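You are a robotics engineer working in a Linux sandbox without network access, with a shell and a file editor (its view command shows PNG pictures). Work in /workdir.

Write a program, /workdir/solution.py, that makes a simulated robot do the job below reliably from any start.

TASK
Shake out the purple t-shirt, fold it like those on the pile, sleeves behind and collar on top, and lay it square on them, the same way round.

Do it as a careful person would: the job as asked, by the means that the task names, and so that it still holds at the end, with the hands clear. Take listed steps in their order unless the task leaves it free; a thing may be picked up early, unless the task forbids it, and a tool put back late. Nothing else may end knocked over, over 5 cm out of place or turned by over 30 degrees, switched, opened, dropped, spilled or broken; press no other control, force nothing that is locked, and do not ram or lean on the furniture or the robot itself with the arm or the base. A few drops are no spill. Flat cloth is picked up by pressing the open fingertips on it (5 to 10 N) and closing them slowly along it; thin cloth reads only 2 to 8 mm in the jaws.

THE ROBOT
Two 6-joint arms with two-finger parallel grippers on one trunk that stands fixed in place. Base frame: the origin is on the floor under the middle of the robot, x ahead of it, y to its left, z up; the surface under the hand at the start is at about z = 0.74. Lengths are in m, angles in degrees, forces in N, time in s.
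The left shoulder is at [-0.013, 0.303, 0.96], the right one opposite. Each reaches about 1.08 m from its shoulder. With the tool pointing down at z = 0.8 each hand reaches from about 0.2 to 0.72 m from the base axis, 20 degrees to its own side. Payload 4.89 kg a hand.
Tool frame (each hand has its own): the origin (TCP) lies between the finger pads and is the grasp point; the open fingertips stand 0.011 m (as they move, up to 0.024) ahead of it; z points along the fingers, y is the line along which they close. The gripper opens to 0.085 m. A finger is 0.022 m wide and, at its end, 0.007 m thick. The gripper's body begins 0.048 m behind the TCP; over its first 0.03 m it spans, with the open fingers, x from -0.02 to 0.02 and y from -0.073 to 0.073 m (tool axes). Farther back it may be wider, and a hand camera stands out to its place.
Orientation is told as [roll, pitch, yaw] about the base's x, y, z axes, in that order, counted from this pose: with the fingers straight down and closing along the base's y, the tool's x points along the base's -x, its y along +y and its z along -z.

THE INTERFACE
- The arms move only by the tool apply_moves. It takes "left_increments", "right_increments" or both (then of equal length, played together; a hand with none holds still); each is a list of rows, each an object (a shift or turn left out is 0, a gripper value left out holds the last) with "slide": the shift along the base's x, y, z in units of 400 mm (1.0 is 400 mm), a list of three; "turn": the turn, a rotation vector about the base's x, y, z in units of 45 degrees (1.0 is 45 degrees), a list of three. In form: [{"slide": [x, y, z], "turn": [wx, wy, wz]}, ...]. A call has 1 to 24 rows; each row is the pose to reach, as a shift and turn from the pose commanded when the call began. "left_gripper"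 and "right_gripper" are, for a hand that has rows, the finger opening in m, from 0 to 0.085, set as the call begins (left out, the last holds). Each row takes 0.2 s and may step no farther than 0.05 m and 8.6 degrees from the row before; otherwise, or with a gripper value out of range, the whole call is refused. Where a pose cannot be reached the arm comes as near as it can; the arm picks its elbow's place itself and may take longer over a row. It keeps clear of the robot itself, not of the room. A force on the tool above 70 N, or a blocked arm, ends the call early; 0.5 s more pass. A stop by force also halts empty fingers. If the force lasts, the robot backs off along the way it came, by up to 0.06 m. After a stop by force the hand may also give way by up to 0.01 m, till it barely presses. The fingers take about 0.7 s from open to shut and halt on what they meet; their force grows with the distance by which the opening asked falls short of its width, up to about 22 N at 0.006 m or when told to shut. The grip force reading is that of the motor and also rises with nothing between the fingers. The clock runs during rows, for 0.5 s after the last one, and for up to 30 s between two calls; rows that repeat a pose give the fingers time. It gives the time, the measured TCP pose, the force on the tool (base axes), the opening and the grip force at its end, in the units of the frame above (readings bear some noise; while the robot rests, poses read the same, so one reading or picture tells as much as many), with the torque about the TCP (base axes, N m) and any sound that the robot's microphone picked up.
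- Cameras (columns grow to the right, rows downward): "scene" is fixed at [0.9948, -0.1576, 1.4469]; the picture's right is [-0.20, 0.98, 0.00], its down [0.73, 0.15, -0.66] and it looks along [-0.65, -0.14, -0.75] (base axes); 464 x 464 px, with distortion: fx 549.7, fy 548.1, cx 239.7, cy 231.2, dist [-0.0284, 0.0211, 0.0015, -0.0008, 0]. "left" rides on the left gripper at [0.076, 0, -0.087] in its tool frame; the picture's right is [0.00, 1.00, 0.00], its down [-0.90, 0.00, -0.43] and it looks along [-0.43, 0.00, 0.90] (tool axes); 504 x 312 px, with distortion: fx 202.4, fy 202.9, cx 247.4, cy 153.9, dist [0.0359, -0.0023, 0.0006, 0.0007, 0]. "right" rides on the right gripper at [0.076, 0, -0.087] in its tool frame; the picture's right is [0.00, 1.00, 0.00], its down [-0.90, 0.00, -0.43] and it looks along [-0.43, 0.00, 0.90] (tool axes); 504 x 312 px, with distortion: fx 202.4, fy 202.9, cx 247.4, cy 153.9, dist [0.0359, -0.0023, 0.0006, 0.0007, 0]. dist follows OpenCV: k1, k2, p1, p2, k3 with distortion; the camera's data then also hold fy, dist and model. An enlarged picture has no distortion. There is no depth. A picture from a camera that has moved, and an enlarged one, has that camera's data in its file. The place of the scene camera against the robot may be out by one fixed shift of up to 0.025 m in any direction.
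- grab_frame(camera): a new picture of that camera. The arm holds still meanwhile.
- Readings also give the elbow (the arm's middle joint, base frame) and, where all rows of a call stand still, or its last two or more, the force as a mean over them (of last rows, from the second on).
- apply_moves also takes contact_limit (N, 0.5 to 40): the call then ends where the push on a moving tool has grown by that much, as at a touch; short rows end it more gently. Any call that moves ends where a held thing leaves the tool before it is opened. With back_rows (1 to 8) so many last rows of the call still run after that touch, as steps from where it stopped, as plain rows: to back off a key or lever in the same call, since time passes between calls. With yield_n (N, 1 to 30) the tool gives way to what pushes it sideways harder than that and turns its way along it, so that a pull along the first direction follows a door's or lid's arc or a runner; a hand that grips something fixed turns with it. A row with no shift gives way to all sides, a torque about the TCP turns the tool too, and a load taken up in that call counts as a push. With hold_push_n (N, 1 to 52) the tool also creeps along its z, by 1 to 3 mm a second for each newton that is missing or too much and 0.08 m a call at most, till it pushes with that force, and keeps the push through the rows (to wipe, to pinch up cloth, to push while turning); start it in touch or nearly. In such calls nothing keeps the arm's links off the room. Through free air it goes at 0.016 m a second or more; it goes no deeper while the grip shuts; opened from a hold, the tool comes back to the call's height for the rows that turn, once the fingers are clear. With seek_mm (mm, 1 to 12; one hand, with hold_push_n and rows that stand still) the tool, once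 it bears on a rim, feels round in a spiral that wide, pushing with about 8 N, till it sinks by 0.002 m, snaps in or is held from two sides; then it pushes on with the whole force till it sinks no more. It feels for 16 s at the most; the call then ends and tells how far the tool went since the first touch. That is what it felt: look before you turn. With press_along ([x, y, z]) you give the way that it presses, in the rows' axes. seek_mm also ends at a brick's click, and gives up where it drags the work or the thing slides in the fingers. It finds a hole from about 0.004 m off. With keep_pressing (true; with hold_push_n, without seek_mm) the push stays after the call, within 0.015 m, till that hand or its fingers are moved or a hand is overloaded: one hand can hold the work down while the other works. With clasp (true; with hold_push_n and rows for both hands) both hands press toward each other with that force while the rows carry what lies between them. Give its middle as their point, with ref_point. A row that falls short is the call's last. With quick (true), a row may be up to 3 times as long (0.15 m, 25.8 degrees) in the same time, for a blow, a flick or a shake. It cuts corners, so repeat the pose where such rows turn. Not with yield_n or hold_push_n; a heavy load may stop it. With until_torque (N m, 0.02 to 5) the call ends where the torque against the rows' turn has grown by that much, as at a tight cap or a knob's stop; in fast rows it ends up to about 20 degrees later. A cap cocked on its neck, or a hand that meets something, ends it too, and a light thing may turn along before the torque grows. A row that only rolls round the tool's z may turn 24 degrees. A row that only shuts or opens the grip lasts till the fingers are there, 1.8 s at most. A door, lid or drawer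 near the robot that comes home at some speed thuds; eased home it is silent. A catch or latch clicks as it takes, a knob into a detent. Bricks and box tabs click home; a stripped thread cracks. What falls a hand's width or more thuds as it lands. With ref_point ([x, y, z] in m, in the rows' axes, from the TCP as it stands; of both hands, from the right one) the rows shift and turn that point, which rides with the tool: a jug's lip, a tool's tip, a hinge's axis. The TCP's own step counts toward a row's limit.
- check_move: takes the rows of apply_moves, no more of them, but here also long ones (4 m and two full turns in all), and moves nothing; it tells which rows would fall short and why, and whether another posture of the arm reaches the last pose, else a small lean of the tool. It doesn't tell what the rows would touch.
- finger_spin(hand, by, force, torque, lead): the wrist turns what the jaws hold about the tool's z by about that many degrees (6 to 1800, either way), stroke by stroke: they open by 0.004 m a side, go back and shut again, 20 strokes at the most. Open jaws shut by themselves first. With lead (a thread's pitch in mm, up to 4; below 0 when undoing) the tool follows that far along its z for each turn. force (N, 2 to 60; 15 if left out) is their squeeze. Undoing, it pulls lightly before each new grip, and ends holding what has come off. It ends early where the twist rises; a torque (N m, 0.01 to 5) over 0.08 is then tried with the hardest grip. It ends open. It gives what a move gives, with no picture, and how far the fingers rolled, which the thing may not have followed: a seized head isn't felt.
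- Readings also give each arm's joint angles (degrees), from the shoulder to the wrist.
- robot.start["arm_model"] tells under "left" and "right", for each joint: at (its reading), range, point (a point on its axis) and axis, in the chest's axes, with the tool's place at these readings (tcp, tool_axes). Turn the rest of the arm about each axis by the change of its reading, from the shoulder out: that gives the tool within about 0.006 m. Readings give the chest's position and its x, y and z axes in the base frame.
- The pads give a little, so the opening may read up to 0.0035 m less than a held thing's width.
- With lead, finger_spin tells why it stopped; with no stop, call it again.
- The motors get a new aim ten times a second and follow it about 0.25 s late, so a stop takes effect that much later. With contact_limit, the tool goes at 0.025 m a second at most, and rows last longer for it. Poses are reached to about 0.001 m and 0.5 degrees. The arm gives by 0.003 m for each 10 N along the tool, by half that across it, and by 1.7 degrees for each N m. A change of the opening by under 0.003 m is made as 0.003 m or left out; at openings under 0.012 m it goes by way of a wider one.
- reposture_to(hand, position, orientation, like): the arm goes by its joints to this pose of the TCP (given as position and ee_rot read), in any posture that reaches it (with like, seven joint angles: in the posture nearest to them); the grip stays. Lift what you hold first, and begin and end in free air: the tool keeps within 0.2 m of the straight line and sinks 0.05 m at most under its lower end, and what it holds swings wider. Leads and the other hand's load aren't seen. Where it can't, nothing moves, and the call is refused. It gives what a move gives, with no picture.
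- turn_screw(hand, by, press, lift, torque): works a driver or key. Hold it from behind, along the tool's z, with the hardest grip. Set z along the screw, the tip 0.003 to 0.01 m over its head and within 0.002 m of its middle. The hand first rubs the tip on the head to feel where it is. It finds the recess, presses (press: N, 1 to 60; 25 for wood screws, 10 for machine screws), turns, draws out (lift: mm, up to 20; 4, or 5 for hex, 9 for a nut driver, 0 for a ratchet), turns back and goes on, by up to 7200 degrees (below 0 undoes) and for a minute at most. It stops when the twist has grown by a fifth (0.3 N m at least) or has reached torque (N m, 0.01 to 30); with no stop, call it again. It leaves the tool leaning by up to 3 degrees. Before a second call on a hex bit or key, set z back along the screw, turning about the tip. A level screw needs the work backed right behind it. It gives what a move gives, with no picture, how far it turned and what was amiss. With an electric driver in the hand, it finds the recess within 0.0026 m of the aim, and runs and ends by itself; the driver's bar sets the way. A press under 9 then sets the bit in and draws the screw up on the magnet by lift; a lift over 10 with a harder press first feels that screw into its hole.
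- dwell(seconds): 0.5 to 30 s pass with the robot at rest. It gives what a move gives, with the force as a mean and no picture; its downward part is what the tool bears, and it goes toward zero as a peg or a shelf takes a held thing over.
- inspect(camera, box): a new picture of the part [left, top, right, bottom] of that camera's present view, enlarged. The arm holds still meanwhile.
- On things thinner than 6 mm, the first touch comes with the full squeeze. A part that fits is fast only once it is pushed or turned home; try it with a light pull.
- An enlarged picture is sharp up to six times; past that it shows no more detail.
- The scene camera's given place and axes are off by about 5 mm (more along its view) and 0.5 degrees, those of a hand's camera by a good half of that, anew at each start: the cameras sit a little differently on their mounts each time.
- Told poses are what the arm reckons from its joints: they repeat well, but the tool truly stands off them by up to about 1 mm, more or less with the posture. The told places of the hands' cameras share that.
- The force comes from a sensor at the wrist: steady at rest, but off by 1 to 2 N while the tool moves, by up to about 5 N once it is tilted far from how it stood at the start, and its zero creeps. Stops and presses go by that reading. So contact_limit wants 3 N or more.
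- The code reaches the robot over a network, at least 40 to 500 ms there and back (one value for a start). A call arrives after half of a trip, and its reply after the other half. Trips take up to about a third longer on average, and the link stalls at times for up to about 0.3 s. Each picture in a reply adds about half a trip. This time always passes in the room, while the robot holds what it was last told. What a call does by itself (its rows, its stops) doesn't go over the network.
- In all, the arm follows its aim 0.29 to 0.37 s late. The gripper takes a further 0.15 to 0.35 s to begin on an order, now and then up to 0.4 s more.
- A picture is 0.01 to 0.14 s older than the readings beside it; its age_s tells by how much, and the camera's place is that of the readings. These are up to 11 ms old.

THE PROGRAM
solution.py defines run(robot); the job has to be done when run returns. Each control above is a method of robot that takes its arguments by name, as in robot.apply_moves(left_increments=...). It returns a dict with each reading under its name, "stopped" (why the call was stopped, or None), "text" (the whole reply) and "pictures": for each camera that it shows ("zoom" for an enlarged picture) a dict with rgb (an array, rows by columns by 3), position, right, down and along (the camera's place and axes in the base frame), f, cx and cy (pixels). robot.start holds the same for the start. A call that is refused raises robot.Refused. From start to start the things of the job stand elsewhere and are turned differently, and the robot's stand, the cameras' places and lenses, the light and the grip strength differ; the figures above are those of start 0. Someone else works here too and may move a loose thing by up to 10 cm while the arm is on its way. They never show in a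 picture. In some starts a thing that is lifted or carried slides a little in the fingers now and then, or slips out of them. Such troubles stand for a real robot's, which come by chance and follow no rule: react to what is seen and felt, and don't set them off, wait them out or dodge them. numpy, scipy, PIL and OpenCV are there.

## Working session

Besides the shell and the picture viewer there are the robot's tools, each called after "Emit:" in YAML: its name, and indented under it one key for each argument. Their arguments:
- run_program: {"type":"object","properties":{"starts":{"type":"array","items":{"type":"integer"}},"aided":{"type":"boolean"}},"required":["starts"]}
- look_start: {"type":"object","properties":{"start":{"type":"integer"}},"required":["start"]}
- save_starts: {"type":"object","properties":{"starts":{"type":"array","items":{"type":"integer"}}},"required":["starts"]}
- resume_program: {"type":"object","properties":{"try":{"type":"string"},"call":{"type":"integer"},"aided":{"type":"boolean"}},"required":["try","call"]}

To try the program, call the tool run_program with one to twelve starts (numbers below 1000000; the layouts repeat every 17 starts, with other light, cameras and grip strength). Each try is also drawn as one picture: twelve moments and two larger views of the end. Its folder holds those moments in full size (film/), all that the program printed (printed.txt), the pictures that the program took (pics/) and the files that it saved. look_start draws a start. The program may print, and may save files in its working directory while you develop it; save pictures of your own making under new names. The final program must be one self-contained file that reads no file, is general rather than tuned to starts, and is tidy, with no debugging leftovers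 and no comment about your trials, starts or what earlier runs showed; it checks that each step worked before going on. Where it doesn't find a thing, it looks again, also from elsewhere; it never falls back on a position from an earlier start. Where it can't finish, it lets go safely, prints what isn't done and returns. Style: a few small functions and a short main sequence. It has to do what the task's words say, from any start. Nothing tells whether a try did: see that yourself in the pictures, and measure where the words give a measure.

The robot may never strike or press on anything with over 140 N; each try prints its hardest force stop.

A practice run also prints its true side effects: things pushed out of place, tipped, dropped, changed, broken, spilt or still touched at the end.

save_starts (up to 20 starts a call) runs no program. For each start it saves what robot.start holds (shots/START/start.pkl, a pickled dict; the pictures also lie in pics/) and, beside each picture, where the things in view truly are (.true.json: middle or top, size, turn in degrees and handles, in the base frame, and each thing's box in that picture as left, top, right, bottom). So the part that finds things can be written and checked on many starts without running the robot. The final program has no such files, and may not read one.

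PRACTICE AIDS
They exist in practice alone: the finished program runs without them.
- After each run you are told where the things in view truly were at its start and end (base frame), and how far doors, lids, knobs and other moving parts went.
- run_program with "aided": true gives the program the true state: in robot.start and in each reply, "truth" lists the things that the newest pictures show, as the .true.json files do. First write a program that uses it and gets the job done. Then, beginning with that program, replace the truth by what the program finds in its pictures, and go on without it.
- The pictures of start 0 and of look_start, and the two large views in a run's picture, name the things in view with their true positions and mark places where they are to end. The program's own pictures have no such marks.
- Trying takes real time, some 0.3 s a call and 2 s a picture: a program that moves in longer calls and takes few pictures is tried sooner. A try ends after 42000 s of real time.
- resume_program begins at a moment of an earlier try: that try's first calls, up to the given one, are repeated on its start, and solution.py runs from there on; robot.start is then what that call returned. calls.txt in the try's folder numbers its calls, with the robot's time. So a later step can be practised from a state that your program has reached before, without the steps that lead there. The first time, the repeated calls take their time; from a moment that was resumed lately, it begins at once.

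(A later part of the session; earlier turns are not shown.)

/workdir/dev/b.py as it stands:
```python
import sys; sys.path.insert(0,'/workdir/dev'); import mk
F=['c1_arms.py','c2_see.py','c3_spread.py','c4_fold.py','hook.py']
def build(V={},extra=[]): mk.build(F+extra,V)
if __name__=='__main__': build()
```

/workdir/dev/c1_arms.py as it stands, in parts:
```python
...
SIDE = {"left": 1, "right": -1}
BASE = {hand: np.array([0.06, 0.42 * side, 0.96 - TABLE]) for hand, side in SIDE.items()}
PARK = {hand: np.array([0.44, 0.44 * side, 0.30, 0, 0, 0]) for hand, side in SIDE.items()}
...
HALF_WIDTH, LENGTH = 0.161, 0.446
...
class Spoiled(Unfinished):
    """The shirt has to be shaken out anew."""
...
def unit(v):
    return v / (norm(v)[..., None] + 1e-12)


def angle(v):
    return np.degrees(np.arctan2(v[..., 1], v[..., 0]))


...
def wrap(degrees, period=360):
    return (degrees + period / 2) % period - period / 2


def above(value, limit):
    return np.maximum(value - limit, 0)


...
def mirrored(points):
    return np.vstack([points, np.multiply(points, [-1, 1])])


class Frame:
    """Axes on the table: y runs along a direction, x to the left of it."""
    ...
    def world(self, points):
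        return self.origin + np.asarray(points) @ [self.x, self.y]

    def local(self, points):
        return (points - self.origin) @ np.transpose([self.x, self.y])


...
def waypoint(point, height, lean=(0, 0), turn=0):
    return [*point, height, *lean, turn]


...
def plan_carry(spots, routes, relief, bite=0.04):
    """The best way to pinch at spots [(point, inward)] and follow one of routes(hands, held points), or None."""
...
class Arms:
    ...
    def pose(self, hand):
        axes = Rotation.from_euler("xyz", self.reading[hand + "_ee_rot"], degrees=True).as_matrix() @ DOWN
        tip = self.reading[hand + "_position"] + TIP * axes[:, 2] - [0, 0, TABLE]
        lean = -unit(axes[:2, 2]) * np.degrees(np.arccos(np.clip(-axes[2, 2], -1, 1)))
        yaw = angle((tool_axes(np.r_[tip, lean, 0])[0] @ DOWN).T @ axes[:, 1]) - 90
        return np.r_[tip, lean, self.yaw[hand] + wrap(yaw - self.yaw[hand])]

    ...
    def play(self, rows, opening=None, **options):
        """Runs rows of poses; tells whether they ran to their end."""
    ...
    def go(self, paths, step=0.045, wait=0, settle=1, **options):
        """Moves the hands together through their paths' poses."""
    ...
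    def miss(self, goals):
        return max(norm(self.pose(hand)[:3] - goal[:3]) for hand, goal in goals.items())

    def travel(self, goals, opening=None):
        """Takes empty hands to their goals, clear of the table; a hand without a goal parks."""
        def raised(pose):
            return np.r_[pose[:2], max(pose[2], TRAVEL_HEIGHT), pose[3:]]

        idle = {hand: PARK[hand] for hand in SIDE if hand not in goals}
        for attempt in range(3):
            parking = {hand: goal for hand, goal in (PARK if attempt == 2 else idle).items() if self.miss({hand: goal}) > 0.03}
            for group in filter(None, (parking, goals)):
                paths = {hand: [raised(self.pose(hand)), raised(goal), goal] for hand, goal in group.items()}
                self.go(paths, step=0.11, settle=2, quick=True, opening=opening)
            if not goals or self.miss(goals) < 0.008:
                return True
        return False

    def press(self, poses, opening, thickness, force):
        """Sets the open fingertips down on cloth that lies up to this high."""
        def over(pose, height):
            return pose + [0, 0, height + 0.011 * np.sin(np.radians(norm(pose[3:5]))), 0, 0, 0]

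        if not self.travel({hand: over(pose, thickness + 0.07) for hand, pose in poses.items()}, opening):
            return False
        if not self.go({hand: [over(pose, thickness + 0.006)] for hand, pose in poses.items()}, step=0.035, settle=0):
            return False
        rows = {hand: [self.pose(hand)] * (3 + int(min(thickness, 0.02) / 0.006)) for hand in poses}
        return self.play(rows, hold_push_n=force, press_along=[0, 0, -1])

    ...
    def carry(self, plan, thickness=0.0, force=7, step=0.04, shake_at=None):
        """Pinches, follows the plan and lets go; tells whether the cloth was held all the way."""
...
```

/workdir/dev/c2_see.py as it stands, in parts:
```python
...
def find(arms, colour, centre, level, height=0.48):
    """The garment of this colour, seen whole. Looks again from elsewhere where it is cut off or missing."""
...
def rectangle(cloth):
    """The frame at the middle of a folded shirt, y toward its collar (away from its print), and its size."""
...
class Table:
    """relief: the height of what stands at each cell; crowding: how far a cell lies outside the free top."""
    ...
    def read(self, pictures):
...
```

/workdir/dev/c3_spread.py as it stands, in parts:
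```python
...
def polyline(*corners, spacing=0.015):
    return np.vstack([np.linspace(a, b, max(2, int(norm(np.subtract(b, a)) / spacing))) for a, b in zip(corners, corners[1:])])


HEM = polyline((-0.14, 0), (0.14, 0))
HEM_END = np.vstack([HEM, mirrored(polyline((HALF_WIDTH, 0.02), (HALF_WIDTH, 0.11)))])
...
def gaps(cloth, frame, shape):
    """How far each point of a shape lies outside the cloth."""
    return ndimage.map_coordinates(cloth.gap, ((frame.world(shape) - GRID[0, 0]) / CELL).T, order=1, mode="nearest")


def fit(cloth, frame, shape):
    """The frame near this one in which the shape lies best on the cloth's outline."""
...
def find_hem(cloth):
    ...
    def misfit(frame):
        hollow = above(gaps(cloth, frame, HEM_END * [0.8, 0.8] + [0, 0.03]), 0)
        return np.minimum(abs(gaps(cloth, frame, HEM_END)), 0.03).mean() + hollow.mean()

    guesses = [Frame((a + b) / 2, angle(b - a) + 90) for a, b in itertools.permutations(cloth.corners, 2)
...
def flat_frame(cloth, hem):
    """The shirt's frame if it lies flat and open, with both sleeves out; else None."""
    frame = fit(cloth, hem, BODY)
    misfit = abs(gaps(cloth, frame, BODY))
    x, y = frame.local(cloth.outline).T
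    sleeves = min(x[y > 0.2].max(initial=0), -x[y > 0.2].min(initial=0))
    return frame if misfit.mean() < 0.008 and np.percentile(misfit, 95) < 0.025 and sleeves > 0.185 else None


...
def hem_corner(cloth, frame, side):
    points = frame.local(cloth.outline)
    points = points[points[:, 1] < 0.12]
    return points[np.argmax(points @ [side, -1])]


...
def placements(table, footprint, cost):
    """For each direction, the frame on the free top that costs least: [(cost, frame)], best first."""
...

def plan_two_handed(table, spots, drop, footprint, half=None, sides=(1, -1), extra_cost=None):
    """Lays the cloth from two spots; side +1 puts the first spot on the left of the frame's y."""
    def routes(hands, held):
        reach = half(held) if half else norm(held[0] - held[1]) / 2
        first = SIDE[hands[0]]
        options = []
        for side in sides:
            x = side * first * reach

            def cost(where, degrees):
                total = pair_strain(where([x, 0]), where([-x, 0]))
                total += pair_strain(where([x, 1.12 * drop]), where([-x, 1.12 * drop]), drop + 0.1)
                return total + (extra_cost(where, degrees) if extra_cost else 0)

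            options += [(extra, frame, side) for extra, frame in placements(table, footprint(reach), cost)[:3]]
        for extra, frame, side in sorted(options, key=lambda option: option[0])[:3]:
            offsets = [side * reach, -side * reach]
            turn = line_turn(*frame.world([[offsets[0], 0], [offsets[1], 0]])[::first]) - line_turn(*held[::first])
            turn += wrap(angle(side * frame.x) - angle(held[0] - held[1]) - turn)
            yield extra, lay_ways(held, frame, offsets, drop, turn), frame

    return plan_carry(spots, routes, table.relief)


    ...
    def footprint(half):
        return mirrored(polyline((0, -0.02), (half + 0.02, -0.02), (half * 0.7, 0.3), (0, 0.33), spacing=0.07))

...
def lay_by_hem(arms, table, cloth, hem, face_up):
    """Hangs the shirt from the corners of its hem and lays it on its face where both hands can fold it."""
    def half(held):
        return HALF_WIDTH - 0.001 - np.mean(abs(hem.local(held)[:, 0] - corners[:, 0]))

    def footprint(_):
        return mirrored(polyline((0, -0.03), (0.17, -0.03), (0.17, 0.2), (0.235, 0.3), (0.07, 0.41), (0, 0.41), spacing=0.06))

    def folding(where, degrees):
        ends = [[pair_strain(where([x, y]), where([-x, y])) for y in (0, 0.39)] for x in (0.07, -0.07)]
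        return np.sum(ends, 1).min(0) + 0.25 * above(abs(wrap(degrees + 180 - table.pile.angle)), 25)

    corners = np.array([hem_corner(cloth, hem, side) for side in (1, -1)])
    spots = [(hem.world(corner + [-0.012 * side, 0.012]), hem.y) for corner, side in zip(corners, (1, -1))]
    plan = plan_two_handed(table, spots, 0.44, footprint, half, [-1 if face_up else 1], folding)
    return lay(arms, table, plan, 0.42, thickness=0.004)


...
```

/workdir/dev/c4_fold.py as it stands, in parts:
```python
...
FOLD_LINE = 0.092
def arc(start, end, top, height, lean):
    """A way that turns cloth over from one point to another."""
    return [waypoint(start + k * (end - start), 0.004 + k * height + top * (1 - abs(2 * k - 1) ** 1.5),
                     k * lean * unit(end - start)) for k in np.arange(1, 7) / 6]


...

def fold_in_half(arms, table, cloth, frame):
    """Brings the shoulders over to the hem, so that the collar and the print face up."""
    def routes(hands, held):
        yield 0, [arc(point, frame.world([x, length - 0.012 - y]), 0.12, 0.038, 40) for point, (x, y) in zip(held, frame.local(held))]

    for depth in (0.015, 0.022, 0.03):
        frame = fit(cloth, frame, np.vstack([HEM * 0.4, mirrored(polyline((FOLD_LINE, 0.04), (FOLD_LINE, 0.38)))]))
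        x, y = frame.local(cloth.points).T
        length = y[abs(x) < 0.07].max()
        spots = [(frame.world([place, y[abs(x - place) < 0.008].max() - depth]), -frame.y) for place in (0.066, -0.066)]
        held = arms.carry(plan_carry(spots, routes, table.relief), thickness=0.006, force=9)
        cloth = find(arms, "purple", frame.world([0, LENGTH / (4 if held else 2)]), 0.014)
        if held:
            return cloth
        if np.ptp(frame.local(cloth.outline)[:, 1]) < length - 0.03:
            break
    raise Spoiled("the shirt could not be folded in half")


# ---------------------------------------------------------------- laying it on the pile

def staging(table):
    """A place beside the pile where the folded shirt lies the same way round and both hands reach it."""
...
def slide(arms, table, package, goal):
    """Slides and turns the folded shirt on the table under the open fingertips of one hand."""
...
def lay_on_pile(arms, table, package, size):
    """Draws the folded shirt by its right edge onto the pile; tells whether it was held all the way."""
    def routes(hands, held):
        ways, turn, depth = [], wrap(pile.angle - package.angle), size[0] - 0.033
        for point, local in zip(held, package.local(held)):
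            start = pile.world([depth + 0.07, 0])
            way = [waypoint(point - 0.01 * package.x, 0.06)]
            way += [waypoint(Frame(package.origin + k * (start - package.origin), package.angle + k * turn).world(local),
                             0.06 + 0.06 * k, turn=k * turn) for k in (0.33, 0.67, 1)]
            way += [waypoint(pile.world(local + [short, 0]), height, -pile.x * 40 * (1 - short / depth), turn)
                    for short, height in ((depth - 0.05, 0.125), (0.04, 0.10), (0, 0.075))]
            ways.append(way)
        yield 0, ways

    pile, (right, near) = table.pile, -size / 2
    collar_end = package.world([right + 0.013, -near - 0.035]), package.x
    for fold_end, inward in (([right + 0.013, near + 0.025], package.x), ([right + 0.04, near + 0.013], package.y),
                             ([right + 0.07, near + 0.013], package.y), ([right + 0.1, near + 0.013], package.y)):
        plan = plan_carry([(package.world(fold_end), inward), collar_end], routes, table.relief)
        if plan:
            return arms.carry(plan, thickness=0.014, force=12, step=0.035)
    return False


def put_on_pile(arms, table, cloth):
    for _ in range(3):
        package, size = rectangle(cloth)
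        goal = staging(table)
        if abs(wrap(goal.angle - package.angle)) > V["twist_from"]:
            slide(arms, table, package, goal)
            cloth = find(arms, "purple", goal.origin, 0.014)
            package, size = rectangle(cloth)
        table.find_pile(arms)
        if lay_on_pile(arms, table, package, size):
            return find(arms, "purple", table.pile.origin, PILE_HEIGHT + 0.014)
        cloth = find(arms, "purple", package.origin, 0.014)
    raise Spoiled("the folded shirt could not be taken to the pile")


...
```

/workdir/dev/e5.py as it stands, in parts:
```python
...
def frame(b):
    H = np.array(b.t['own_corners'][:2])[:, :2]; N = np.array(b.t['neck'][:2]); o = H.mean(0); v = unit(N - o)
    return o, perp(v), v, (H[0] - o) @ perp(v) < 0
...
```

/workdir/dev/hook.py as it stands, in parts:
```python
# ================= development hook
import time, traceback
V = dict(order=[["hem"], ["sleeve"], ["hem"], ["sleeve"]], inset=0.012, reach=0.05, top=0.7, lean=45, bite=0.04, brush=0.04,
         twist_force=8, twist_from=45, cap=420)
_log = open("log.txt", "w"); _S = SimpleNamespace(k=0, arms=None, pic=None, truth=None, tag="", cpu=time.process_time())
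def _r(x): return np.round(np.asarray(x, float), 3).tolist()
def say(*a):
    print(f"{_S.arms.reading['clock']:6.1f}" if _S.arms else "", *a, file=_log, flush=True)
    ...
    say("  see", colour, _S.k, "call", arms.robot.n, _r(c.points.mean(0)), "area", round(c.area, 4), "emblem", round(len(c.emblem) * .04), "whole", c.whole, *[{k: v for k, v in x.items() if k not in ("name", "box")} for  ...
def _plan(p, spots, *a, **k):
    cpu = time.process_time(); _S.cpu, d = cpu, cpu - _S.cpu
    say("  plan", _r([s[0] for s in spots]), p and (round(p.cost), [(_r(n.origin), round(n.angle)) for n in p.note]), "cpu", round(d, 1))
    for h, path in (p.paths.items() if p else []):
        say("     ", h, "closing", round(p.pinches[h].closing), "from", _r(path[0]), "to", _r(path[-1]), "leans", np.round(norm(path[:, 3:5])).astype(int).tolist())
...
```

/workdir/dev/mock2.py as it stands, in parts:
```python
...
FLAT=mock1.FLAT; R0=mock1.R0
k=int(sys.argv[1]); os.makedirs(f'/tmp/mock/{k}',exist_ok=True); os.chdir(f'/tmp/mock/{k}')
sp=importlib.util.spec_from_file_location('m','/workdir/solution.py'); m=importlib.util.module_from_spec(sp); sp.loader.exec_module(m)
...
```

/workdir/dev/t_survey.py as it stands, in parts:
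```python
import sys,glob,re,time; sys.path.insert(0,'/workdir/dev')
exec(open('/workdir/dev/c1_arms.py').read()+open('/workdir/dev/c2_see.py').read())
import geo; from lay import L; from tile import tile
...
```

```bash
cd /workdir; python3 - <<'EOF'
p='/workdir/dev/c3_spread.py'; s=open(p).read()
s=s.replace('''        return np.minimum(abs(gaps(cloth, frame, HEM_END)), 0.03).mean() + hollow.mean()
''','''        x, y = frame.local(cloth.outline).T
        stray = above(abs(x[y < 0.1]).max(initial=0), 0.19) + above(-y.min(), 0.03)
        return np.minimum(abs(gaps(cloth, frame, HEM_END)), 0.03).mean() + hollow.mean() + 0.2 * stray
''')
open(p,'w').write(s)
EOF
python3 dev/b.py; export OMP_NUM_THREADS=1; (for k in 0 1 2 3 4 5 6 7 8 9 10 11 12 13 14 15 16; do python3 dev/mock2.py $k; done > /tmp/m1.txt 2>&1 ) & (sed 's#/tmp/mock/#/tmp/mockb/#g' dev/mock2.py > /tmp/mock2b.py; for k in 0 1 2 3 4 5 6 7 8 9 10 11 12 13 14 15 16; do python3 /tmp/mock2b.py $k up; done > /tmp/m2.txt 2>&1); wait; sed 's/fold_in:True:.s //g' /tmp/m1.txt /tmp/m2.txt
```

```text
[]
0 draw_out:True:1s lay_by_tips:True:2s lay -100 [0.16 0.29] lay_by_hem:True:2s fold_in_half:True:1s slide:False:0s [55, 43] 438 lay_on_pile:True:1s clock 217.1
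1 draw_out:True:1s lay_by_tips:True:4s lay 0 [-0.08  0.03] lay_by_hem:True:4s fold_in_half:True:1s slide:False:0s [30, 49] 72 lay_on_pile:True:2s clock 234.2
2 draw_out:True:1s lay_by_tips:True:2s lay 90 [-0.24  0.28] lay_by_hem:True:2s fold_in_half:True:1s slide:False:0s [64, 59] 667 lay_on_pile:True:1s clock 217.3
3 draw_out:True:0s lay_by_tips:True:1s lay 0 [-0.09 -0.  ] lay_by_hem:True:3s fold_in_half:True:1s slide:False:0s [29, 48] 36 lay_on_pile:True:1s clock 231.2
4 draw_out:True:1s lay_by_tips:True:2s lay 90 [-0.22  0.23] lay_by_hem:True:2s fold_in_half:True:1s slide:False:0s [60, 24] 495 lay_on_pile:True:3s clock 217.3
5 draw_out:True:1s lay_by_tips:True:4s lay 0 [0.02 0.03] lay_by_hem:True:4s fold_in_half:True:1s slide:False:0s [30, 18] 80 lay_on_pile:True:1s clock 222.1
6 draw_out:True:1s lay_by_tips:True:2s lay -140 [0.1  0.36] lay_by_hem:True:2s fold_in_half:True:1s [56, 25] 465 lay_on_pile:True:1s clock 200.5
7 draw_out:True:1s lay_by_tips:True:1s lay 0 [-0.1   0.04] lay_by_hem:True:4s fold_in_half:True:1s slide:False:0s [30, 6] 88 lay_on_pile:True:1s clock 230.9
8 draw_out:True:1s lay_by_tips:True:2s lay 80 [-0.22  0.18] lay_by_hem:True:2s fold_in_half:True:1s slide:False:0s [48, 48] 584 lay_on_pile:True:1s clock 217.6
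9 draw_out:True:1s lay_by_tips:True:1s lay 100 [-0.16  0.31] lay_by_hem:True:4s fold_in_half:True:1s slide:False:0s [46, 54] 464 lay_on_pile:True:1s clock 216.5
10 draw_out:True:1s lay_by_tips:True:1s lay -70 [0.16 0.14] lay_by_hem:True:4s fold_in_half:True:1s slide:False:0s [30, 26] 141 lay_on_pile:True:1s clock 222.0
11 draw_out:True:1s lay_by_tips:True:1s lay 90 [-0.23  0.24] lay_by_hem:True:3s fold_in_half:True:1s slide:False:0s [61, 51] 457 lay_on_pile:True:2s clock 215.1
12 draw_out:True:1s lay_by_tips:True:2s lay 90 [-0.24  0.23] lay_by_hem:True:4s fold_in_half:True:1s slide:False:0s [46, 21] 331 lay_on_pile:True:1s clock 217.4
13 draw_out:True:1s lay_by_tips:True:2s lay -100 [0.17 0.29] lay_by_hem:True:2s Not done: the shirt could not be folded in half
clock 159.4
14 draw_out:True:1s lay_by_tips:True:2s lay -120 [0.14 0.33] lay_by_hem:True:2s fold_in_half:True:1s slide:False:0s [63, 51] 514 lay_on_pile:True:1s clock 215.3
15 draw_out:True:1s lay_by_tips:True:3s lay -10 [0.   0.05] lay_by_hem:True:4s fold_in_half:True:1s slide:False:0s [29, 51] 55 lay_on_pile:True:1s clock 226.7
16 draw_out:True:1s lay_by_tips:True:1s lay 80 [-0.22  0.18] lay_by_hem:True:3s fold_in_half:True:1s slide:False:0s [38, 36] 382 lay_on_pile:True:1s clock 221.7
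0 draw_out:True:1s lay_by_tips:True:2s lay 90 [-0.24  0.24] lay_by_hem:True:2s fold_in_half:True:1s slide:False:0s [55, 43] 438 lay_on_pile:True:1s clock 215.4
1 draw_out:True:1s lay_by_tips:True:4s lay 170 [-0.11  0.42] lay_by_hem:True:2s fold_in_half:True:1s [32, 48] 62 lay_on_pile:True:3s clock 212.1
2 draw_out:True:1s lay_by_tips:True:2s lay -100 [0.2  0.26] lay_by_hem:True:2s fold_in_half:True:1s slide:False:0s [64, 59] 667 lay_on_pile:True:1s clock 215.4
3 draw_out:True:0s lay_by_tips:True:1s lay 170 [-0.11  0.43] lay_by_hem:True:1s fold_in_half:True:1s [32, 48] 90 lay_on_pile:True:1s clock 211.7
4 draw_out:True:1s lay_by_tips:True:2s lay -100 [0.19 0.27] lay_by_hem:True:2s fold_in_half:True:1s slide:False:0s [60, 24] 495 lay_on_pile:True:4s clock 213.0
5 draw_out:True:1s lay_by_tips:True:4s lay 170 [-0.12  0.42] lay_by_hem:True:1s fold_in_half:True:1s [13, 38] 84 lay_on_pile:True:1s clock 201.9
6 draw_out:True:1s lay_by_tips:True:2s lay 80 [-0.2   0.19] lay_by_hem:True:2s fold_in_half:True:1s slide:False:0s [30, 8] 263 lay_on_pile:True:1s clock 213.7
7 draw_out:True:1s lay_by_tips:True:1s lay 170 [-0.11  0.45] lay_by_hem:True:1s fold_in_half:True:1s lay_on_pile:False:2s lay_on_pile:False:2s lay_on_pile:False:2s Not done: the folded shirt could not be taken to the pile
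clock 215.6
8 draw_out:True:1s lay_by_tips:True:2s lay -100 [0.19 0.31] lay_by_hem:True:2s fold_in_half:True:1s slide:False:0s [48, 48] 584 lay_on_pile:True:1s clock 214.3
9 draw_out:True:1s lay_by_tips:True:1s lay -100 [0.21 0.29] lay_by_hem:True:4s fold_in_half:True:1s slide:False:0s [46, 54] 464 lay_on_pile:True:1s clock 211.4
10 draw_out:True:1s lay_by_tips:True:1s lay 170 [-0.1   0.42] lay_by_hem:True:1s fold_in_half:True:1s [16, 34] 293 lay_on_pile:True:2s clock 212.9
11 draw_out:True:1s lay_by_tips:True:1s lay -110 [0.11 0.33] lay_by_hem:True:4s fold_in_half:True:1s slide:False:0s [61, 51] 457 lay_on_pile:True:2s clock 213.5
12 draw_out:True:1s lay_by_tips:True:2s lay -120 [0.12 0.32] lay_by_hem:True:3s fold_in_half:True:1s [49, 38] 499 lay_on_pile:True:0s clock 200.6
13 draw_out:True:1s lay_by_tips:True:2s lay 90 [-0.22  0.24] lay_by_hem:True:2s fold_in_half:True:1s slide:False:0s [46, 36] 419 lay_on_pile:True:1s clock 214.1
14 draw_out:True:1s lay_by_tips:True:2s lay 90 [-0.23  0.29] lay_by_hem:True:2s fold_in_half:True:1s slide:False:0s [63, 51] 514 lay_on_pile:True:1s clock 214.5
15 draw_out:True:1s lay_by_tips:True:3s lay 170 [-0.09  0.44] lay_by_hem:True:1s fold_in_half:True:1s [30, 30] 521 lay_on_pile:True:3s clock 209.5
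16 draw_out:True:1s lay_by_tips:True:1s lay -130 [0.12 0.36] lay_by_hem:True:4s fold_in_half:True:1s [32, 13] 327 lay_on_pile:True:0s clock 200.4
```

```bash
cd /workdir; grep -A8 "fold_in_half" /tmp/mock/13/log.txt | cut -c1-200; grep -B4 -A3 "lay_on_pile" /tmp/mockb/7/log.txt | head -20| cut -c1-200; grep -A3 "lay_on_pile" /tmp/mockb/15/log.txt /tmp/mock/2/log.txt /tmp/mock/4/log.txt -h | cut -c1-250
cat > dev/x1.py <<'EOF'
def run(robot):
    arms = Arms(robot); table = Table(arms)
    p = table.frame.world([0.0, 0.04]); hand = "right"
    for lean in (0, 45):
        out = unit(p - BASE[hand][:2]); pose = np.array(waypoint(p, 0, -lean * out, angle(out)))
        ok = arms.press({hand: pose}, 0.04, 0, 7); say("press", ok, _r(arms.pose(hand) - pose), arms.reading[hand + "_ft_force"], arms.reading["text"][:400])
        rows = {hand: arms.pose(hand) + np.outer([0.5, 1, 1], [0.0, 0.02, 0, 0, 0, 0])}
        ok = arms.play(rows, opening=0, hold_push_n=7, press_along=[0, 0, -1]); say("close", ok, _r(arms.pose(hand) - pose), arms.reading[hand + "_ft_force"], arms.reading[hand + "_gripper_width"])
    slide(arms, table, Frame(p, 0), Frame(p + 0.05 * table.frame.x, 100))
EOF
python3 - <<'EOF'
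import sys; sys.path.insert(0,'/workdir/dev'); import mk
mk.build(['c1_arms.py','c2_see.py','c3_spread.py','c4_fold.py','x1.py','hook.py'],{})
EOF
```

```text
 151.4 fold_in_half call 77
 151.4   plan [[0.571, -0.528], [0.497, -0.419]] None cpu 0.5
 153.3   see purple 10 call 79 [0.707, -0.357] area 0.0817 emblem 0 whole True
 153.3   plan [[0.576, -0.523], [0.502, -0.414]] None cpu 0.5
 155.2   see purple 11 call 81 [0.707, -0.357] area 0.0816 emblem 0 whole True
 155.2   plan [[0.584, -0.518], [0.511, -0.408]] None cpu 0.5
 157.1   see purple 12 call 83 [0.707, -0.356] area 0.0817 emblem 0 whole True
 159.4 end
 183.1   see purple 10 call 94 [0.826, 0.145] area 0.0405 emblem 38 whole True
 183.1   rect [0.826, 0.145] -11.0 [0.182, 0.222] extent [[-0.092, -0.112], [0.094, 0.112]]
 188.1   see pink 10 call 97 [0.668, -0.132] area 0.0411 emblem 39 whole True
 188.1   rect [0.668, -0.132] 14.0 [0.183, 0.224] extent [[-0.093, -0.113], [0.094, 0.114]]
 188.1 lay_on_pile call 97
 188.1   plan [[0.726, 0.085], [0.885, 0.054]] None cpu 0.8
 188.1   plan [[0.72, 0.114], [0.885, 0.054]] None cpu 0.5
 188.1   plan [[0.725, 0.143], [0.885, 0.054]] None cpu 0.5
--
 193.1   see purple 11 call 100 [0.826, 0.145] area 0.0404 emblem 37 whole True
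 193.1   rect [0.826, 0.145] -12.0 [0.182, 0.222] extent [[-0.093, -0.114], [0.095, 0.112]]
 198.1   see pink 11 call 103 [0.668, -0.132] area 0.0412 emblem 39 whole True
 198.1   rect [0.668, -0.132] 16.0 [0.184, 0.224] extent [[-0.095, -0.114], [0.094, 0.114]]
 198.1 lay_on_pile call 103
 198.1   plan [[0.726, 0.086], [0.884, 0.053]] None cpu 0.8
 198.1   plan [[0.72, 0.115], [0.884, 0.053]] None cpu 0.5
 198.1   plan [[0.726, 0.145], [0.884, 0.053]] None cpu 0.5
--
 203.1   see purple 12 call 106 [0.826, 0.145] area 0.0404 emblem 38 whole True
 203.1   rect [0.826, 0.144] -11.0 [0.182, 0.222] extent [[-0.092, -0.113], [0.093, 0.112]]
 186.6 lay_on_pile call 93
 186.6   plan [[0.662, 0.007], [0.82, -0.027]] None cpu 1.1
 186.6   plan [[0.656, 0.036], [0.82, -0.027]] None cpu 0.9
 186.6   plan [[0.662, 0.065], [0.82, -0.027]] (521, []) cpu 0.9
--
 193.8 lay_on_pile call 97
 193.8   plan [[0.523, -0.31], [0.638, -0.425]] (667, []) cpu 1.4
 193.8       left closing 45 from [0.523, -0.31, 0.0, 0.0, 0.0, -45.0] to [0.314, -0.59, 0.075, -12.728, 63.64, -44.0] leans [0, 0, 0, 8, 13, 25, 42, 65]
 193.8       right closing 45 from [0.638, -0.425, 0.0, 12.728, -12.728, -45.0] to [0.432, -0.703, 0.075, 21.213, 55.154, -44.0] leans [18, 13, 17, 8, 6, 6, 25, 59]
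--
 193.8 lay_on_pile call 97
 193.8   plan [[0.539, -0.349], [0.674, -0.44]] None cpu 1.4
 193.8   plan [[0.545, -0.32], [0.674, -0.44]] None cpu 0.8
 193.8   plan [[0.561, -0.295], [0.674, -0.44]] None cpu 0.9
[]
```

Emit:
run_program:
  starts: [1,6]

```text
start 1: the program ran to its end; ended at 48 s after 26 calls; force stops 0; side effects: none; picture: runs/013_start1/film.png
truly, at the start (base frame, m): purple t-shirt middle [0.669, 0.165, 0.772], its own corners (two of the hem, then the upper outer ends) [[0.59, 0.159, 0.741], [0.662, 0.168, 0.741], [0.718, 0.066, 0.741], [0.614, 0.241, 0.741]], the middle of its top edge [0.753, 0.141, 0.745], 20% lying open; folded pink t-shirt middle [0.685, -0.235, 0.771], turned -121.0 degrees; washing tub middle [0.624, 0.552, 0.782], turned -97.0 degrees; folded yellow t-shirt middle [0.682, -0.236, 0.75], turned -122.0 degrees
truly, at the end (base frame, m): purple t-shirt middle [0.669, 0.165, 0.772], its own corners (two of the hem, then the upper outer ends) [[0.59, 0.159, 0.741], [0.662, 0.168, 0.741], [0.718, 0.066, 0.741], [0.614, 0.241, 0.741]], the middle of its top edge [0.753, 0.141, 0.745], 20% lying open; washing tub middle [0.624, 0.552, 0.782], turned -97.0 degrees; folded pink t-shirt middle [0.685, -0.235, 0.771], turned -121.0 degrees; folded yellow t-shirt middle [0.682, -0.236, 0.75], turned -122.0 degrees

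start 6: the program ran to its end; ended at 45 s after 25 calls; force stops 0; side effects: none; picture: runs/013_start6/film.png
truly, at the start (base frame, m): purple t-shirt middle [0.696, -0.25, 0.772], its own corners (two of the hem, then the upper outer ends) [[0.636, -0.199, 0.741], [0.693, -0.243, 0.741], [0.661, -0.354, 0.741], [0.711, -0.158, 0.741]], the middle of its top edge [0.739, -0.327, 0.745], 20% lying open; folded pink t-shirt middle [0.38, -0.522, 0.771], turned -121.0 degrees; folded yellow t-shirt middle [0.384, -0.524, 0.75], turned -122.0 degrees
truly, at the end (base frame, m): purple t-shirt middle [0.696, -0.25, 0.772], its own corners (two of the hem, then the upper outer ends) [[0.636, -0.199, 0.741], [0.693, -0.243, 0.741], [0.661, -0.354, 0.741], [0.711, -0.158, 0.741]], the middle of its top edge [0.739, -0.327, 0.745], 20% lying open; folded pink t-shirt middle [0.38, -0.522, 0.771], turned -121.0 degrees; folded yellow t-shirt middle [0.384, -0.524, 0.75], turned -122.0 degrees; washing tub middle [0.96, 0.01, 0.782], turned -126.0 degrees
```

```bash
cd /workdir; cat runs/013_start1/log.txt runs/013_start6/log.txt | cut -c1-300; cat runs/013_start1/calls.txt | cut -c1-150
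```

```text
 {'order': [['hem'], ['sleeve'], ['hem'], ['sleeve']], 'inset': 0.012, 'reach': 0.05, 'top': 0.7, 'lean': 45, 'bite': 0.04, 'brush': 0.04, 'twist_force': 8, 'twist_from': 45, 'cap': 420}
   4.8   see purple 1 call 3 [0.67, 0.165] area 0.0284 emblem 0 whole True
  19.9   see pink 1 call 12 [0.678, -0.234] area 0.0375 emblem 53 whole True
  19.9   rect [0.677, -0.233] -31.0 [0.179, 0.21] extent [[-0.093, -0.108], [0.093, 0.113]]
  26.2 press True [-0.0, -0.0, 0.001, 0.162, -0.118, 0.2] [0.1, -1.0, 0.9] clock: 26.2
left_position: [0.4407, 0.4398, 1.0629]
left_ee_rot: [-0.2, 0.2, -0.2]
left_ft_force: [0.4, 0.5, 0.2]
left_mean force: [0.3, 0.38, 0.15]
left_ft_torque: [-0.06, 0.04, -0.01]
left_gripper_width: 0.0851
left_grip_force: 0.0
left_joint angles: [-23.7, -17.8, 0.0, 116.5, 98.5, 89.9, -23.8]
left_elbow: [-0.0561, 0.3611, 1.365]
right_position: [0.4899, 0.165, 0.7642]
right_ee_rot: [0.2, 0.0,
  27.6 close True [0.0, 0.02, 0.001, 0.162, -0.118, 0.2] [-0.4, -0.8, 0.2] 0.0
  32.6 press True [0.0, -0.0, 0.01, -0.22, -0.087, -0.258] [-1.1, -2.4, 1.1] clock: 32.6
left_position: [0.4405, 0.4399, 1.0631]
left_ee_rot: [-0.2, 0.2, -0.2]
left_ft_force: [-0.5, 0.4, -0.2]
left_mean force: [-0.62, 0.37, -0.09]
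left_ft_torque: [-0.05, -0.08, 0.0]
left_gripper_width: 0.0851
left_grip_force: 0.1
left_joint angles: [-23.7, -17.8, 0.0, 116.5, 98.5, 89.9, -23.8]
left_elbow: [-0.0561, 0.3611, 1.365]
right_position: [0.4804, 0.1522, 0.7659]
right_ee_rot: [0.1,
  34.0 close True [-0.001, 0.02, 0.01, -0.071, -0.073, -0.217] [-1.2, -1.8, 1.5] 0.0
  34.0 slide call 20
  47.1    STOP 26 stopped in row 2 (left hand): the held thing left the tool; the commanded pose is now the measured one
  48.3 end
 {'order': [['hem'], ['sleeve'], ['hem'], ['sleeve']], 'inset': 0.012, 'reach': 0.05, 'top': 0.7, 'lean': 45, 'bite': 0.04, 'brush': 0.04, 'twist_force': 8, 'twist_from': 45, 'cap': 420}
   4.8   see purple 1 call 3 [0.691, -0.257] area 0.0283 emblem 0 whole True
  16.4   see pink 1 call 11 [0.372, -0.52] area 0.0371 emblem 54 whole True
  16.4   rect [0.371, -0.52] -30.0 [0.178, 0.21] extent [[-0.092, -0.108], [0.091, 0.112]]
  22.5 press True [0.0, -0.0, -0.001, -0.051, 0.086, 0.172] [-0.5, 0.2, 1.2] clock: 22.5
left_position: [0.4399, 0.4399, 1.0628]
left_ee_rot: [0.0, 0.1, 0.0]
left_ft_force: [0.0, 0.5, -0.4]
left_mean force: [-0.18, 0.26, -0.21]
left_ft_torque: [-0.05, -0.01, -0.02]
left_gripper_width: 0.0852
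left_grip_force: 0.1
left_joint angles: [-23.7, -18.0, 0.0, 116.7, 98.6, 90.0, -23.7]
left_elbow: [-0.0571, 0.3611, 1.3642]
right_position: [0.5648, -0.124, 0.762]
right_ee_rot: [-0.1,
  23.8 close True [0.0, 0.019, 0.001, -0.102, 0.172, 0.172] [-0.4, -3.7, 6.2] 0.0
  28.7 press True [0.0, 0.0, 0.01, 0.152, 0.334, -0.169] [0.7, 0.0, 1.9] clock: 28.7
left_position: [0.44, 0.4399, 1.0628]
left_ee_rot: [0.0, 0.1, 0.0]
left_ft_force: [-0.1, 0.1, 0.2]
left_mean force: [0.04, 0.21, 0.06]
left_ft_torque: [-0.01, -0.02, -0.03]
left_gripper_width: 0.0852
left_grip_force: 0.0
left_joint angles: [-23.7, -18.0, 0.0, 116.7, 98.6, 90.0, -23.7]
left_elbow: [-0.0571, 0.3611, 1.3642]
right_position: [0.5506, -0.1316, 0.7667]
right_ee_rot: [-0.1, -
  30.1 close True [0.0, 0.02, 0.01, 0.152, 0.334, -0.169] [0.2, -0.1, 1.8] 0.0
  30.1 slide call 19
  43.2    STOP 25 stopped in row 3 (left hand): the held thing left the tool; the commanded pose is now the measured one
  44.6 end
1 2.6 s apply_moves
2 4.8 s apply_moves
3 5.0 s grab_frame
4 7.3 s apply_moves
5 7.5 s grab_frame
6 9.7 s apply_moves
7 9.9 s grab_frame
8 12.5 s apply_moves
9 15.2 s apply_moves
10 15.5 s grab_frame
11 19.9 s apply_moves
12 20.1 s grab_frame
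13 23.6 s apply_moves
14 24.8 s apply_moves
15 26.2 s apply_moves
16 27.6 s apply_moves
17 30.0 s apply_moves
18 31.2 s apply_moves
19 32.6 s apply_moves
20 34.0 s apply_moves
21 37.1 s apply_moves
22 39.3 s apply_moves
23 40.5 s apply_moves
24 42.5 s apply_moves
25 47.1 s apply_moves
26 48.3 s apply_moves
```

```bash
cd /workdir; grep -n "def pinch" -A22 dev/lib2.py; python3 - <<'EOF'
p='/workdir/dev/c1_arms.py'; s=open(p).read()
a=s.index("        idle = {hand: PARK"); b=s.index("    def press(")
s=s[:a]+'''        for attempt in range(3):
            parking = {hand: PARK[hand] for hand in SIDE if hand not in goals or attempt == 2}
            parking = {hand: goal for hand, goal in parking.items() if self.miss({hand: goal}) > 0.03}
            for group in filter(None, (parking, goals)):
                paths = {hand: [raised(self.pose(hand)), raised(goal), goal] for hand, goal in group.items()}
                self.go(paths, step=0.11, settle=2, quick=True, opening=opening)
            if self.miss({**PARK, **goals}) < 0.03 and (not goals or self.miss(goals) < 0.008):
                return True
        return False

'''+s[b:]
open(p,'w').write(s)
p='/workdir/dev/c3_spread.py'; s=open(p).read()
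s=s.replace("sides=(1, -1), extra_cost=None):","sides=(1, -1), extra_cost=None, sequel=None):")
s=s.replace('''            options += [(extra, frame, side) for extra, frame in placements(table, footprint(reach), cost)[:3]]
''','''            options += [(extra + (sequel(frame) if sequel else 0), frame, side)
                        for extra, frame in placements(table, footprint(reach), cost)[:6 if sequel else 3]]
''')
s=s.replace('''    corners = np.array([hem_corner(cloth, hem, side) for side in (1, -1)])
''','''    def halving(frame):
        plan = plan_half_fold(table, Frame(frame.world([0, -0.025]), frame.angle), [[0.066, 0.42], [-0.066, 0.42]], LENGTH)
        return 0.3 * plan.cost if plan else 300

    corners = np.array([hem_corner(cloth, hem, side) for side in (1, -1)])
''')
s=s.replace("[-1 if face_up else 1], folding)","[-1 if face_up else 1], folding, halving)")
open(p,'w').write(s)
p='/workdir/dev/c4_fold.py'; s=open(p).read()
a=s.index("def fold_in_half"); b=s.index("# ---------------------------------------------------------------- laying it")
s=s[:a]+'''def plan_half_fold(table, frame, spots, length):
    def routes(hands, held):
        yield 0, [arc(point, frame.world([x, length - 0.012 - y]), 0.12, 0.038, 40) for point, (x, y) in zip(held, frame.local(held))]

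    return plan_carry([(frame.world(spot), -frame.y) for spot in spots], routes, table.relief)


def fold_in_half(arms, table, cloth, frame):
    """Brings the shoulders over to the hem, so that the collar and the print face up."""
    for depth in (0.015, 0.022, 0.03):
        frame = fit(cloth, frame, np.vstack([HEM * 0.4, mirrored(polyline((FOLD_LINE, 0.04), (FOLD_LINE, 0.38)))]))
        x, y = frame.local(cloth.points).T
        length = y[abs(x) < 0.07].max()
        spots = [[place, y[abs(x - place) < 0.008].max() - depth] for place in (0.066, -0.066)]
        held = arms.carry(plan_half_fold(table, frame, spots, length), thickness=0.006, force=9)
        cloth = find(arms, "purple", frame.world([0, LENGTH / (4 if held else 2)]), 0.014)
        if held:
            return cloth
        if np.ptp(frame.local(cloth.outline)[:, 1]) < length - 0.03:
            break
    raise Spoiled("the shirt could not be folded in half")


'''+s[b:]
s=s.replace('''    for fold_end, inward in (''','''    if V["one_hand"]:
        return arms.carry(plan_carry([(package.world([right + 0.013, -0.01]), package.x)], routes, table.relief), thickness=0.014, force=12, step=0.035)
    for fold_end, inward in (''')
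s=s.replace('''    for _ in range(3):
        package, size = rectangle(cloth)
        goal = staging(table)
        if abs(wrap(goal.angle - package.angle)) > V["twist_from"]:''','''    for attempt in range(3):
        package, size = rectangle(cloth)
        goal = staging(table)
        if abs(wrap(goal.angle - package.angle)) > V["twist_from"] or attempt:''')
open(p,'w').write(s)
p='/workdir/dev/hook.py'; s=open(p).read()
s=s.replace("twist_from=45, cap=420","twist_from=20, one_hand=0, cap=330")
s=s.replace('''def _plan(p, spots, *a, **k):
''','''def _plan(p, spots, *a, **k):
    if sys._getframe(3).f_code.co_name == "halving": return
''').replace("import time, traceback","import sys, time, traceback")
open(p,'w').write(s)
EOF
python3 dev/b.py; export OMP_NUM_THREADS=1; (for k in 0 2 4 6 13 14; do python3 dev/mock2.py $k; done > /tmp/m1.txt 2>&1 ) & ( for k in 0 4 7 8 11 15; do python3 /tmp/mock2b.py $k up; done > /tmp/m2.txt 2>&1); wait; sed 's/fold_in:True:.s //g' /tmp/m1.txt /tmp/m2.txt
```

```text
112:    def pinch(s, starts, inward, opening=.04, force=6, thick=0):
113-        at = lambda p, z: p + np.r_[0, 0, z + .011 * np.sin(np.radians(norm(p[3:5]))), 0, 0, 0]
114-        s.travel({h: at(p, .075) for h, p in starts.items()}, grip={h: opening for h in starts})
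115-        s.go({h: [at(p, .006 + thick)] for h, p in starts.items()}, step=.035)
116-        s.play({h: np.tile(s.state(h), (3 + int(thick / .006), 1)) for h in starts}, hold_push_n=force); s.log('pressed')
117-        s.play({h: s.state(h) + np.outer([.5, 1, 1], np.r_[inward[h] * opening / 2, 0, 0, 0, 0]) for h in starts}, {h: 0 for h in starts}, hold_push_n=force); s.log('pinched')
118-    def release(s, hands, opening=.03):
119-        ways = {}
120-        for h in hands:
121-            a = s.state(h); a[:3] -= .04 * rotation(a)[0][:, 2]; c = a.copy(); c[2] = max(a[2] + .04, .12); ways[h] = [a, c]
122-        s.go(ways, wait=2, grip={h: opening for h in hands})
123-    def handle(s, jobs, inward, step=.04, let_go=True, **kw):
124-        paths = s.plan(jobs)
125-        s.pinch({h: p[0] for h, p in paths.items()}, inward, **kw)
126-        half = len(next(iter(paths.values()))) - s.cut if s.cut else 0
127-        if half:
128-            s.go({h: p[1:half] for h, p in paths.items()}, step=step); s.log('half'); s.pic('scene')
129-        s.go({h: p[half or 1:] for h, p in paths.items()}, step=step); s.log('carried'); s.cut = 0
130-        if let_go: s.release(paths)
131-    cut = 0
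132-    def pic(s, cam):
133-        r = s.r.grab_frame(camera=cam)
134-        for t in r.get('truth') or []:
[]
0 draw_out:True:1s lay_by_tips:True:2s lay -110 [0.14 0.29] lay_by_hem:True:5s fold_in_half:True:1s slide:False:0s [55, 43] 438 lay_on_pile:True:1s clock 216.5
2 draw_out:True:1s lay_by_tips:True:2s lay 90 [-0.24  0.28] lay_by_hem:True:4s fold_in_half:True:1s slide:False:0s [64, 59] 667 lay_on_pile:True:1s clock 217.3
4 draw_out:True:1s lay_by_tips:True:2s lay 90 [-0.22  0.23] lay_by_hem:True:4s fold_in_half:True:0s slide:False:0s [60, 24] 495 lay_on_pile:True:3s clock 217.3
6 draw_out:True:1s lay_by_tips:True:2s lay -130 [0.1  0.36] lay_by_hem:True:6s fold_in_half:True:1s slide:False:0s [30, 8] 263 lay_on_pile:True:1s clock 211.0
13 draw_out:True:1s lay_by_tips:True:2s lay -120 [0.12 0.32] lay_by_hem:True:5s fold_in_half:True:1s slide:False:0s [46, 36] 419 lay_on_pile:True:1s clock 218.3
14 draw_out:True:1s lay_by_tips:True:2s lay -120 [0.14 0.33] lay_by_hem:True:5s fold_in_half:True:1s slide:False:0s [63, 51] 514 lay_on_pile:True:1s clock 215.3
0 draw_out:True:1s lay_by_tips:True:2s lay 90 [-0.24  0.24] lay_by_hem:True:4s fold_in_half:True:0s slide:False:0s [55, 43] 438 lay_on_pile:True:1s clock 215.4
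4 draw_out:True:1s lay_by_tips:True:2s lay -100 [0.19 0.27] lay_by_hem:True:5s fold_in_half:True:0s slide:False:0s [60, 24] 495 lay_on_pile:True:3s clock 213.0
7 draw_out:True:0s lay_by_tips:True:1s lay 170 [-0.11  0.45] lay_by_hem:True:8s fold_in_half:True:1s slide:False:0s [30, 6] 88 lay_on_pile:True:1s clock 227.0
8 draw_out:True:1s lay_by_tips:True:2s lay -120 [0.13 0.32] lay_by_hem:True:5s fold_in_half:True:1s slide:False:0s [48, 48] 584 lay_on_pile:True:1s clock 218.6
11 draw_out:True:1s lay_by_tips:True:1s lay -100 [0.2  0.26] lay_by_hem:True:11s fold_in_half:True:1s slide:False:0s [61, 51] 457 lay_on_pile:True:2s clock 215.0
15 draw_out:True:1s lay_by_tips:True:3s lay 170 [-0.09  0.44] lay_by_hem:True:10s fold_in_half:True:1s [30, 30] 521 lay_on_pile:True:3s clock 209.5
```

```bash
cd /workdir; python3 - <<'EOF'
import sys; sys.path.insert(0,'/workdir/dev'); import b
H,S=['hem'],['sleeve']; A=[H,S,H,S]; B=[S,H,S,H]; C=[H+S,H,S]
b.build({1:dict(order=A),5:dict(order=C),7:dict(order=A,bite=.03,inset=.009,one_hand=1),10:dict(order=B),3:dict(order=C,bite=.03,inset=.009,lean=60),
 0:dict(order=A,top=1.0,lean=60),2:dict(order=A,one_hand=1,reach=.035),4:dict(order=B,reach=.035,twist_force=14),6:dict(order=C,top=.9),8:dict(order=A,brush=0.0,twist_force=5),13:dict(order=A,lean=20,one_hand=1),16:dict(order=B,bite=.03,inset=.009,top=1.0)})
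EOF
```

```text
[1, 5, 7, 10, 3, 0, 2, 4, 6, 8, 13, 16]
```

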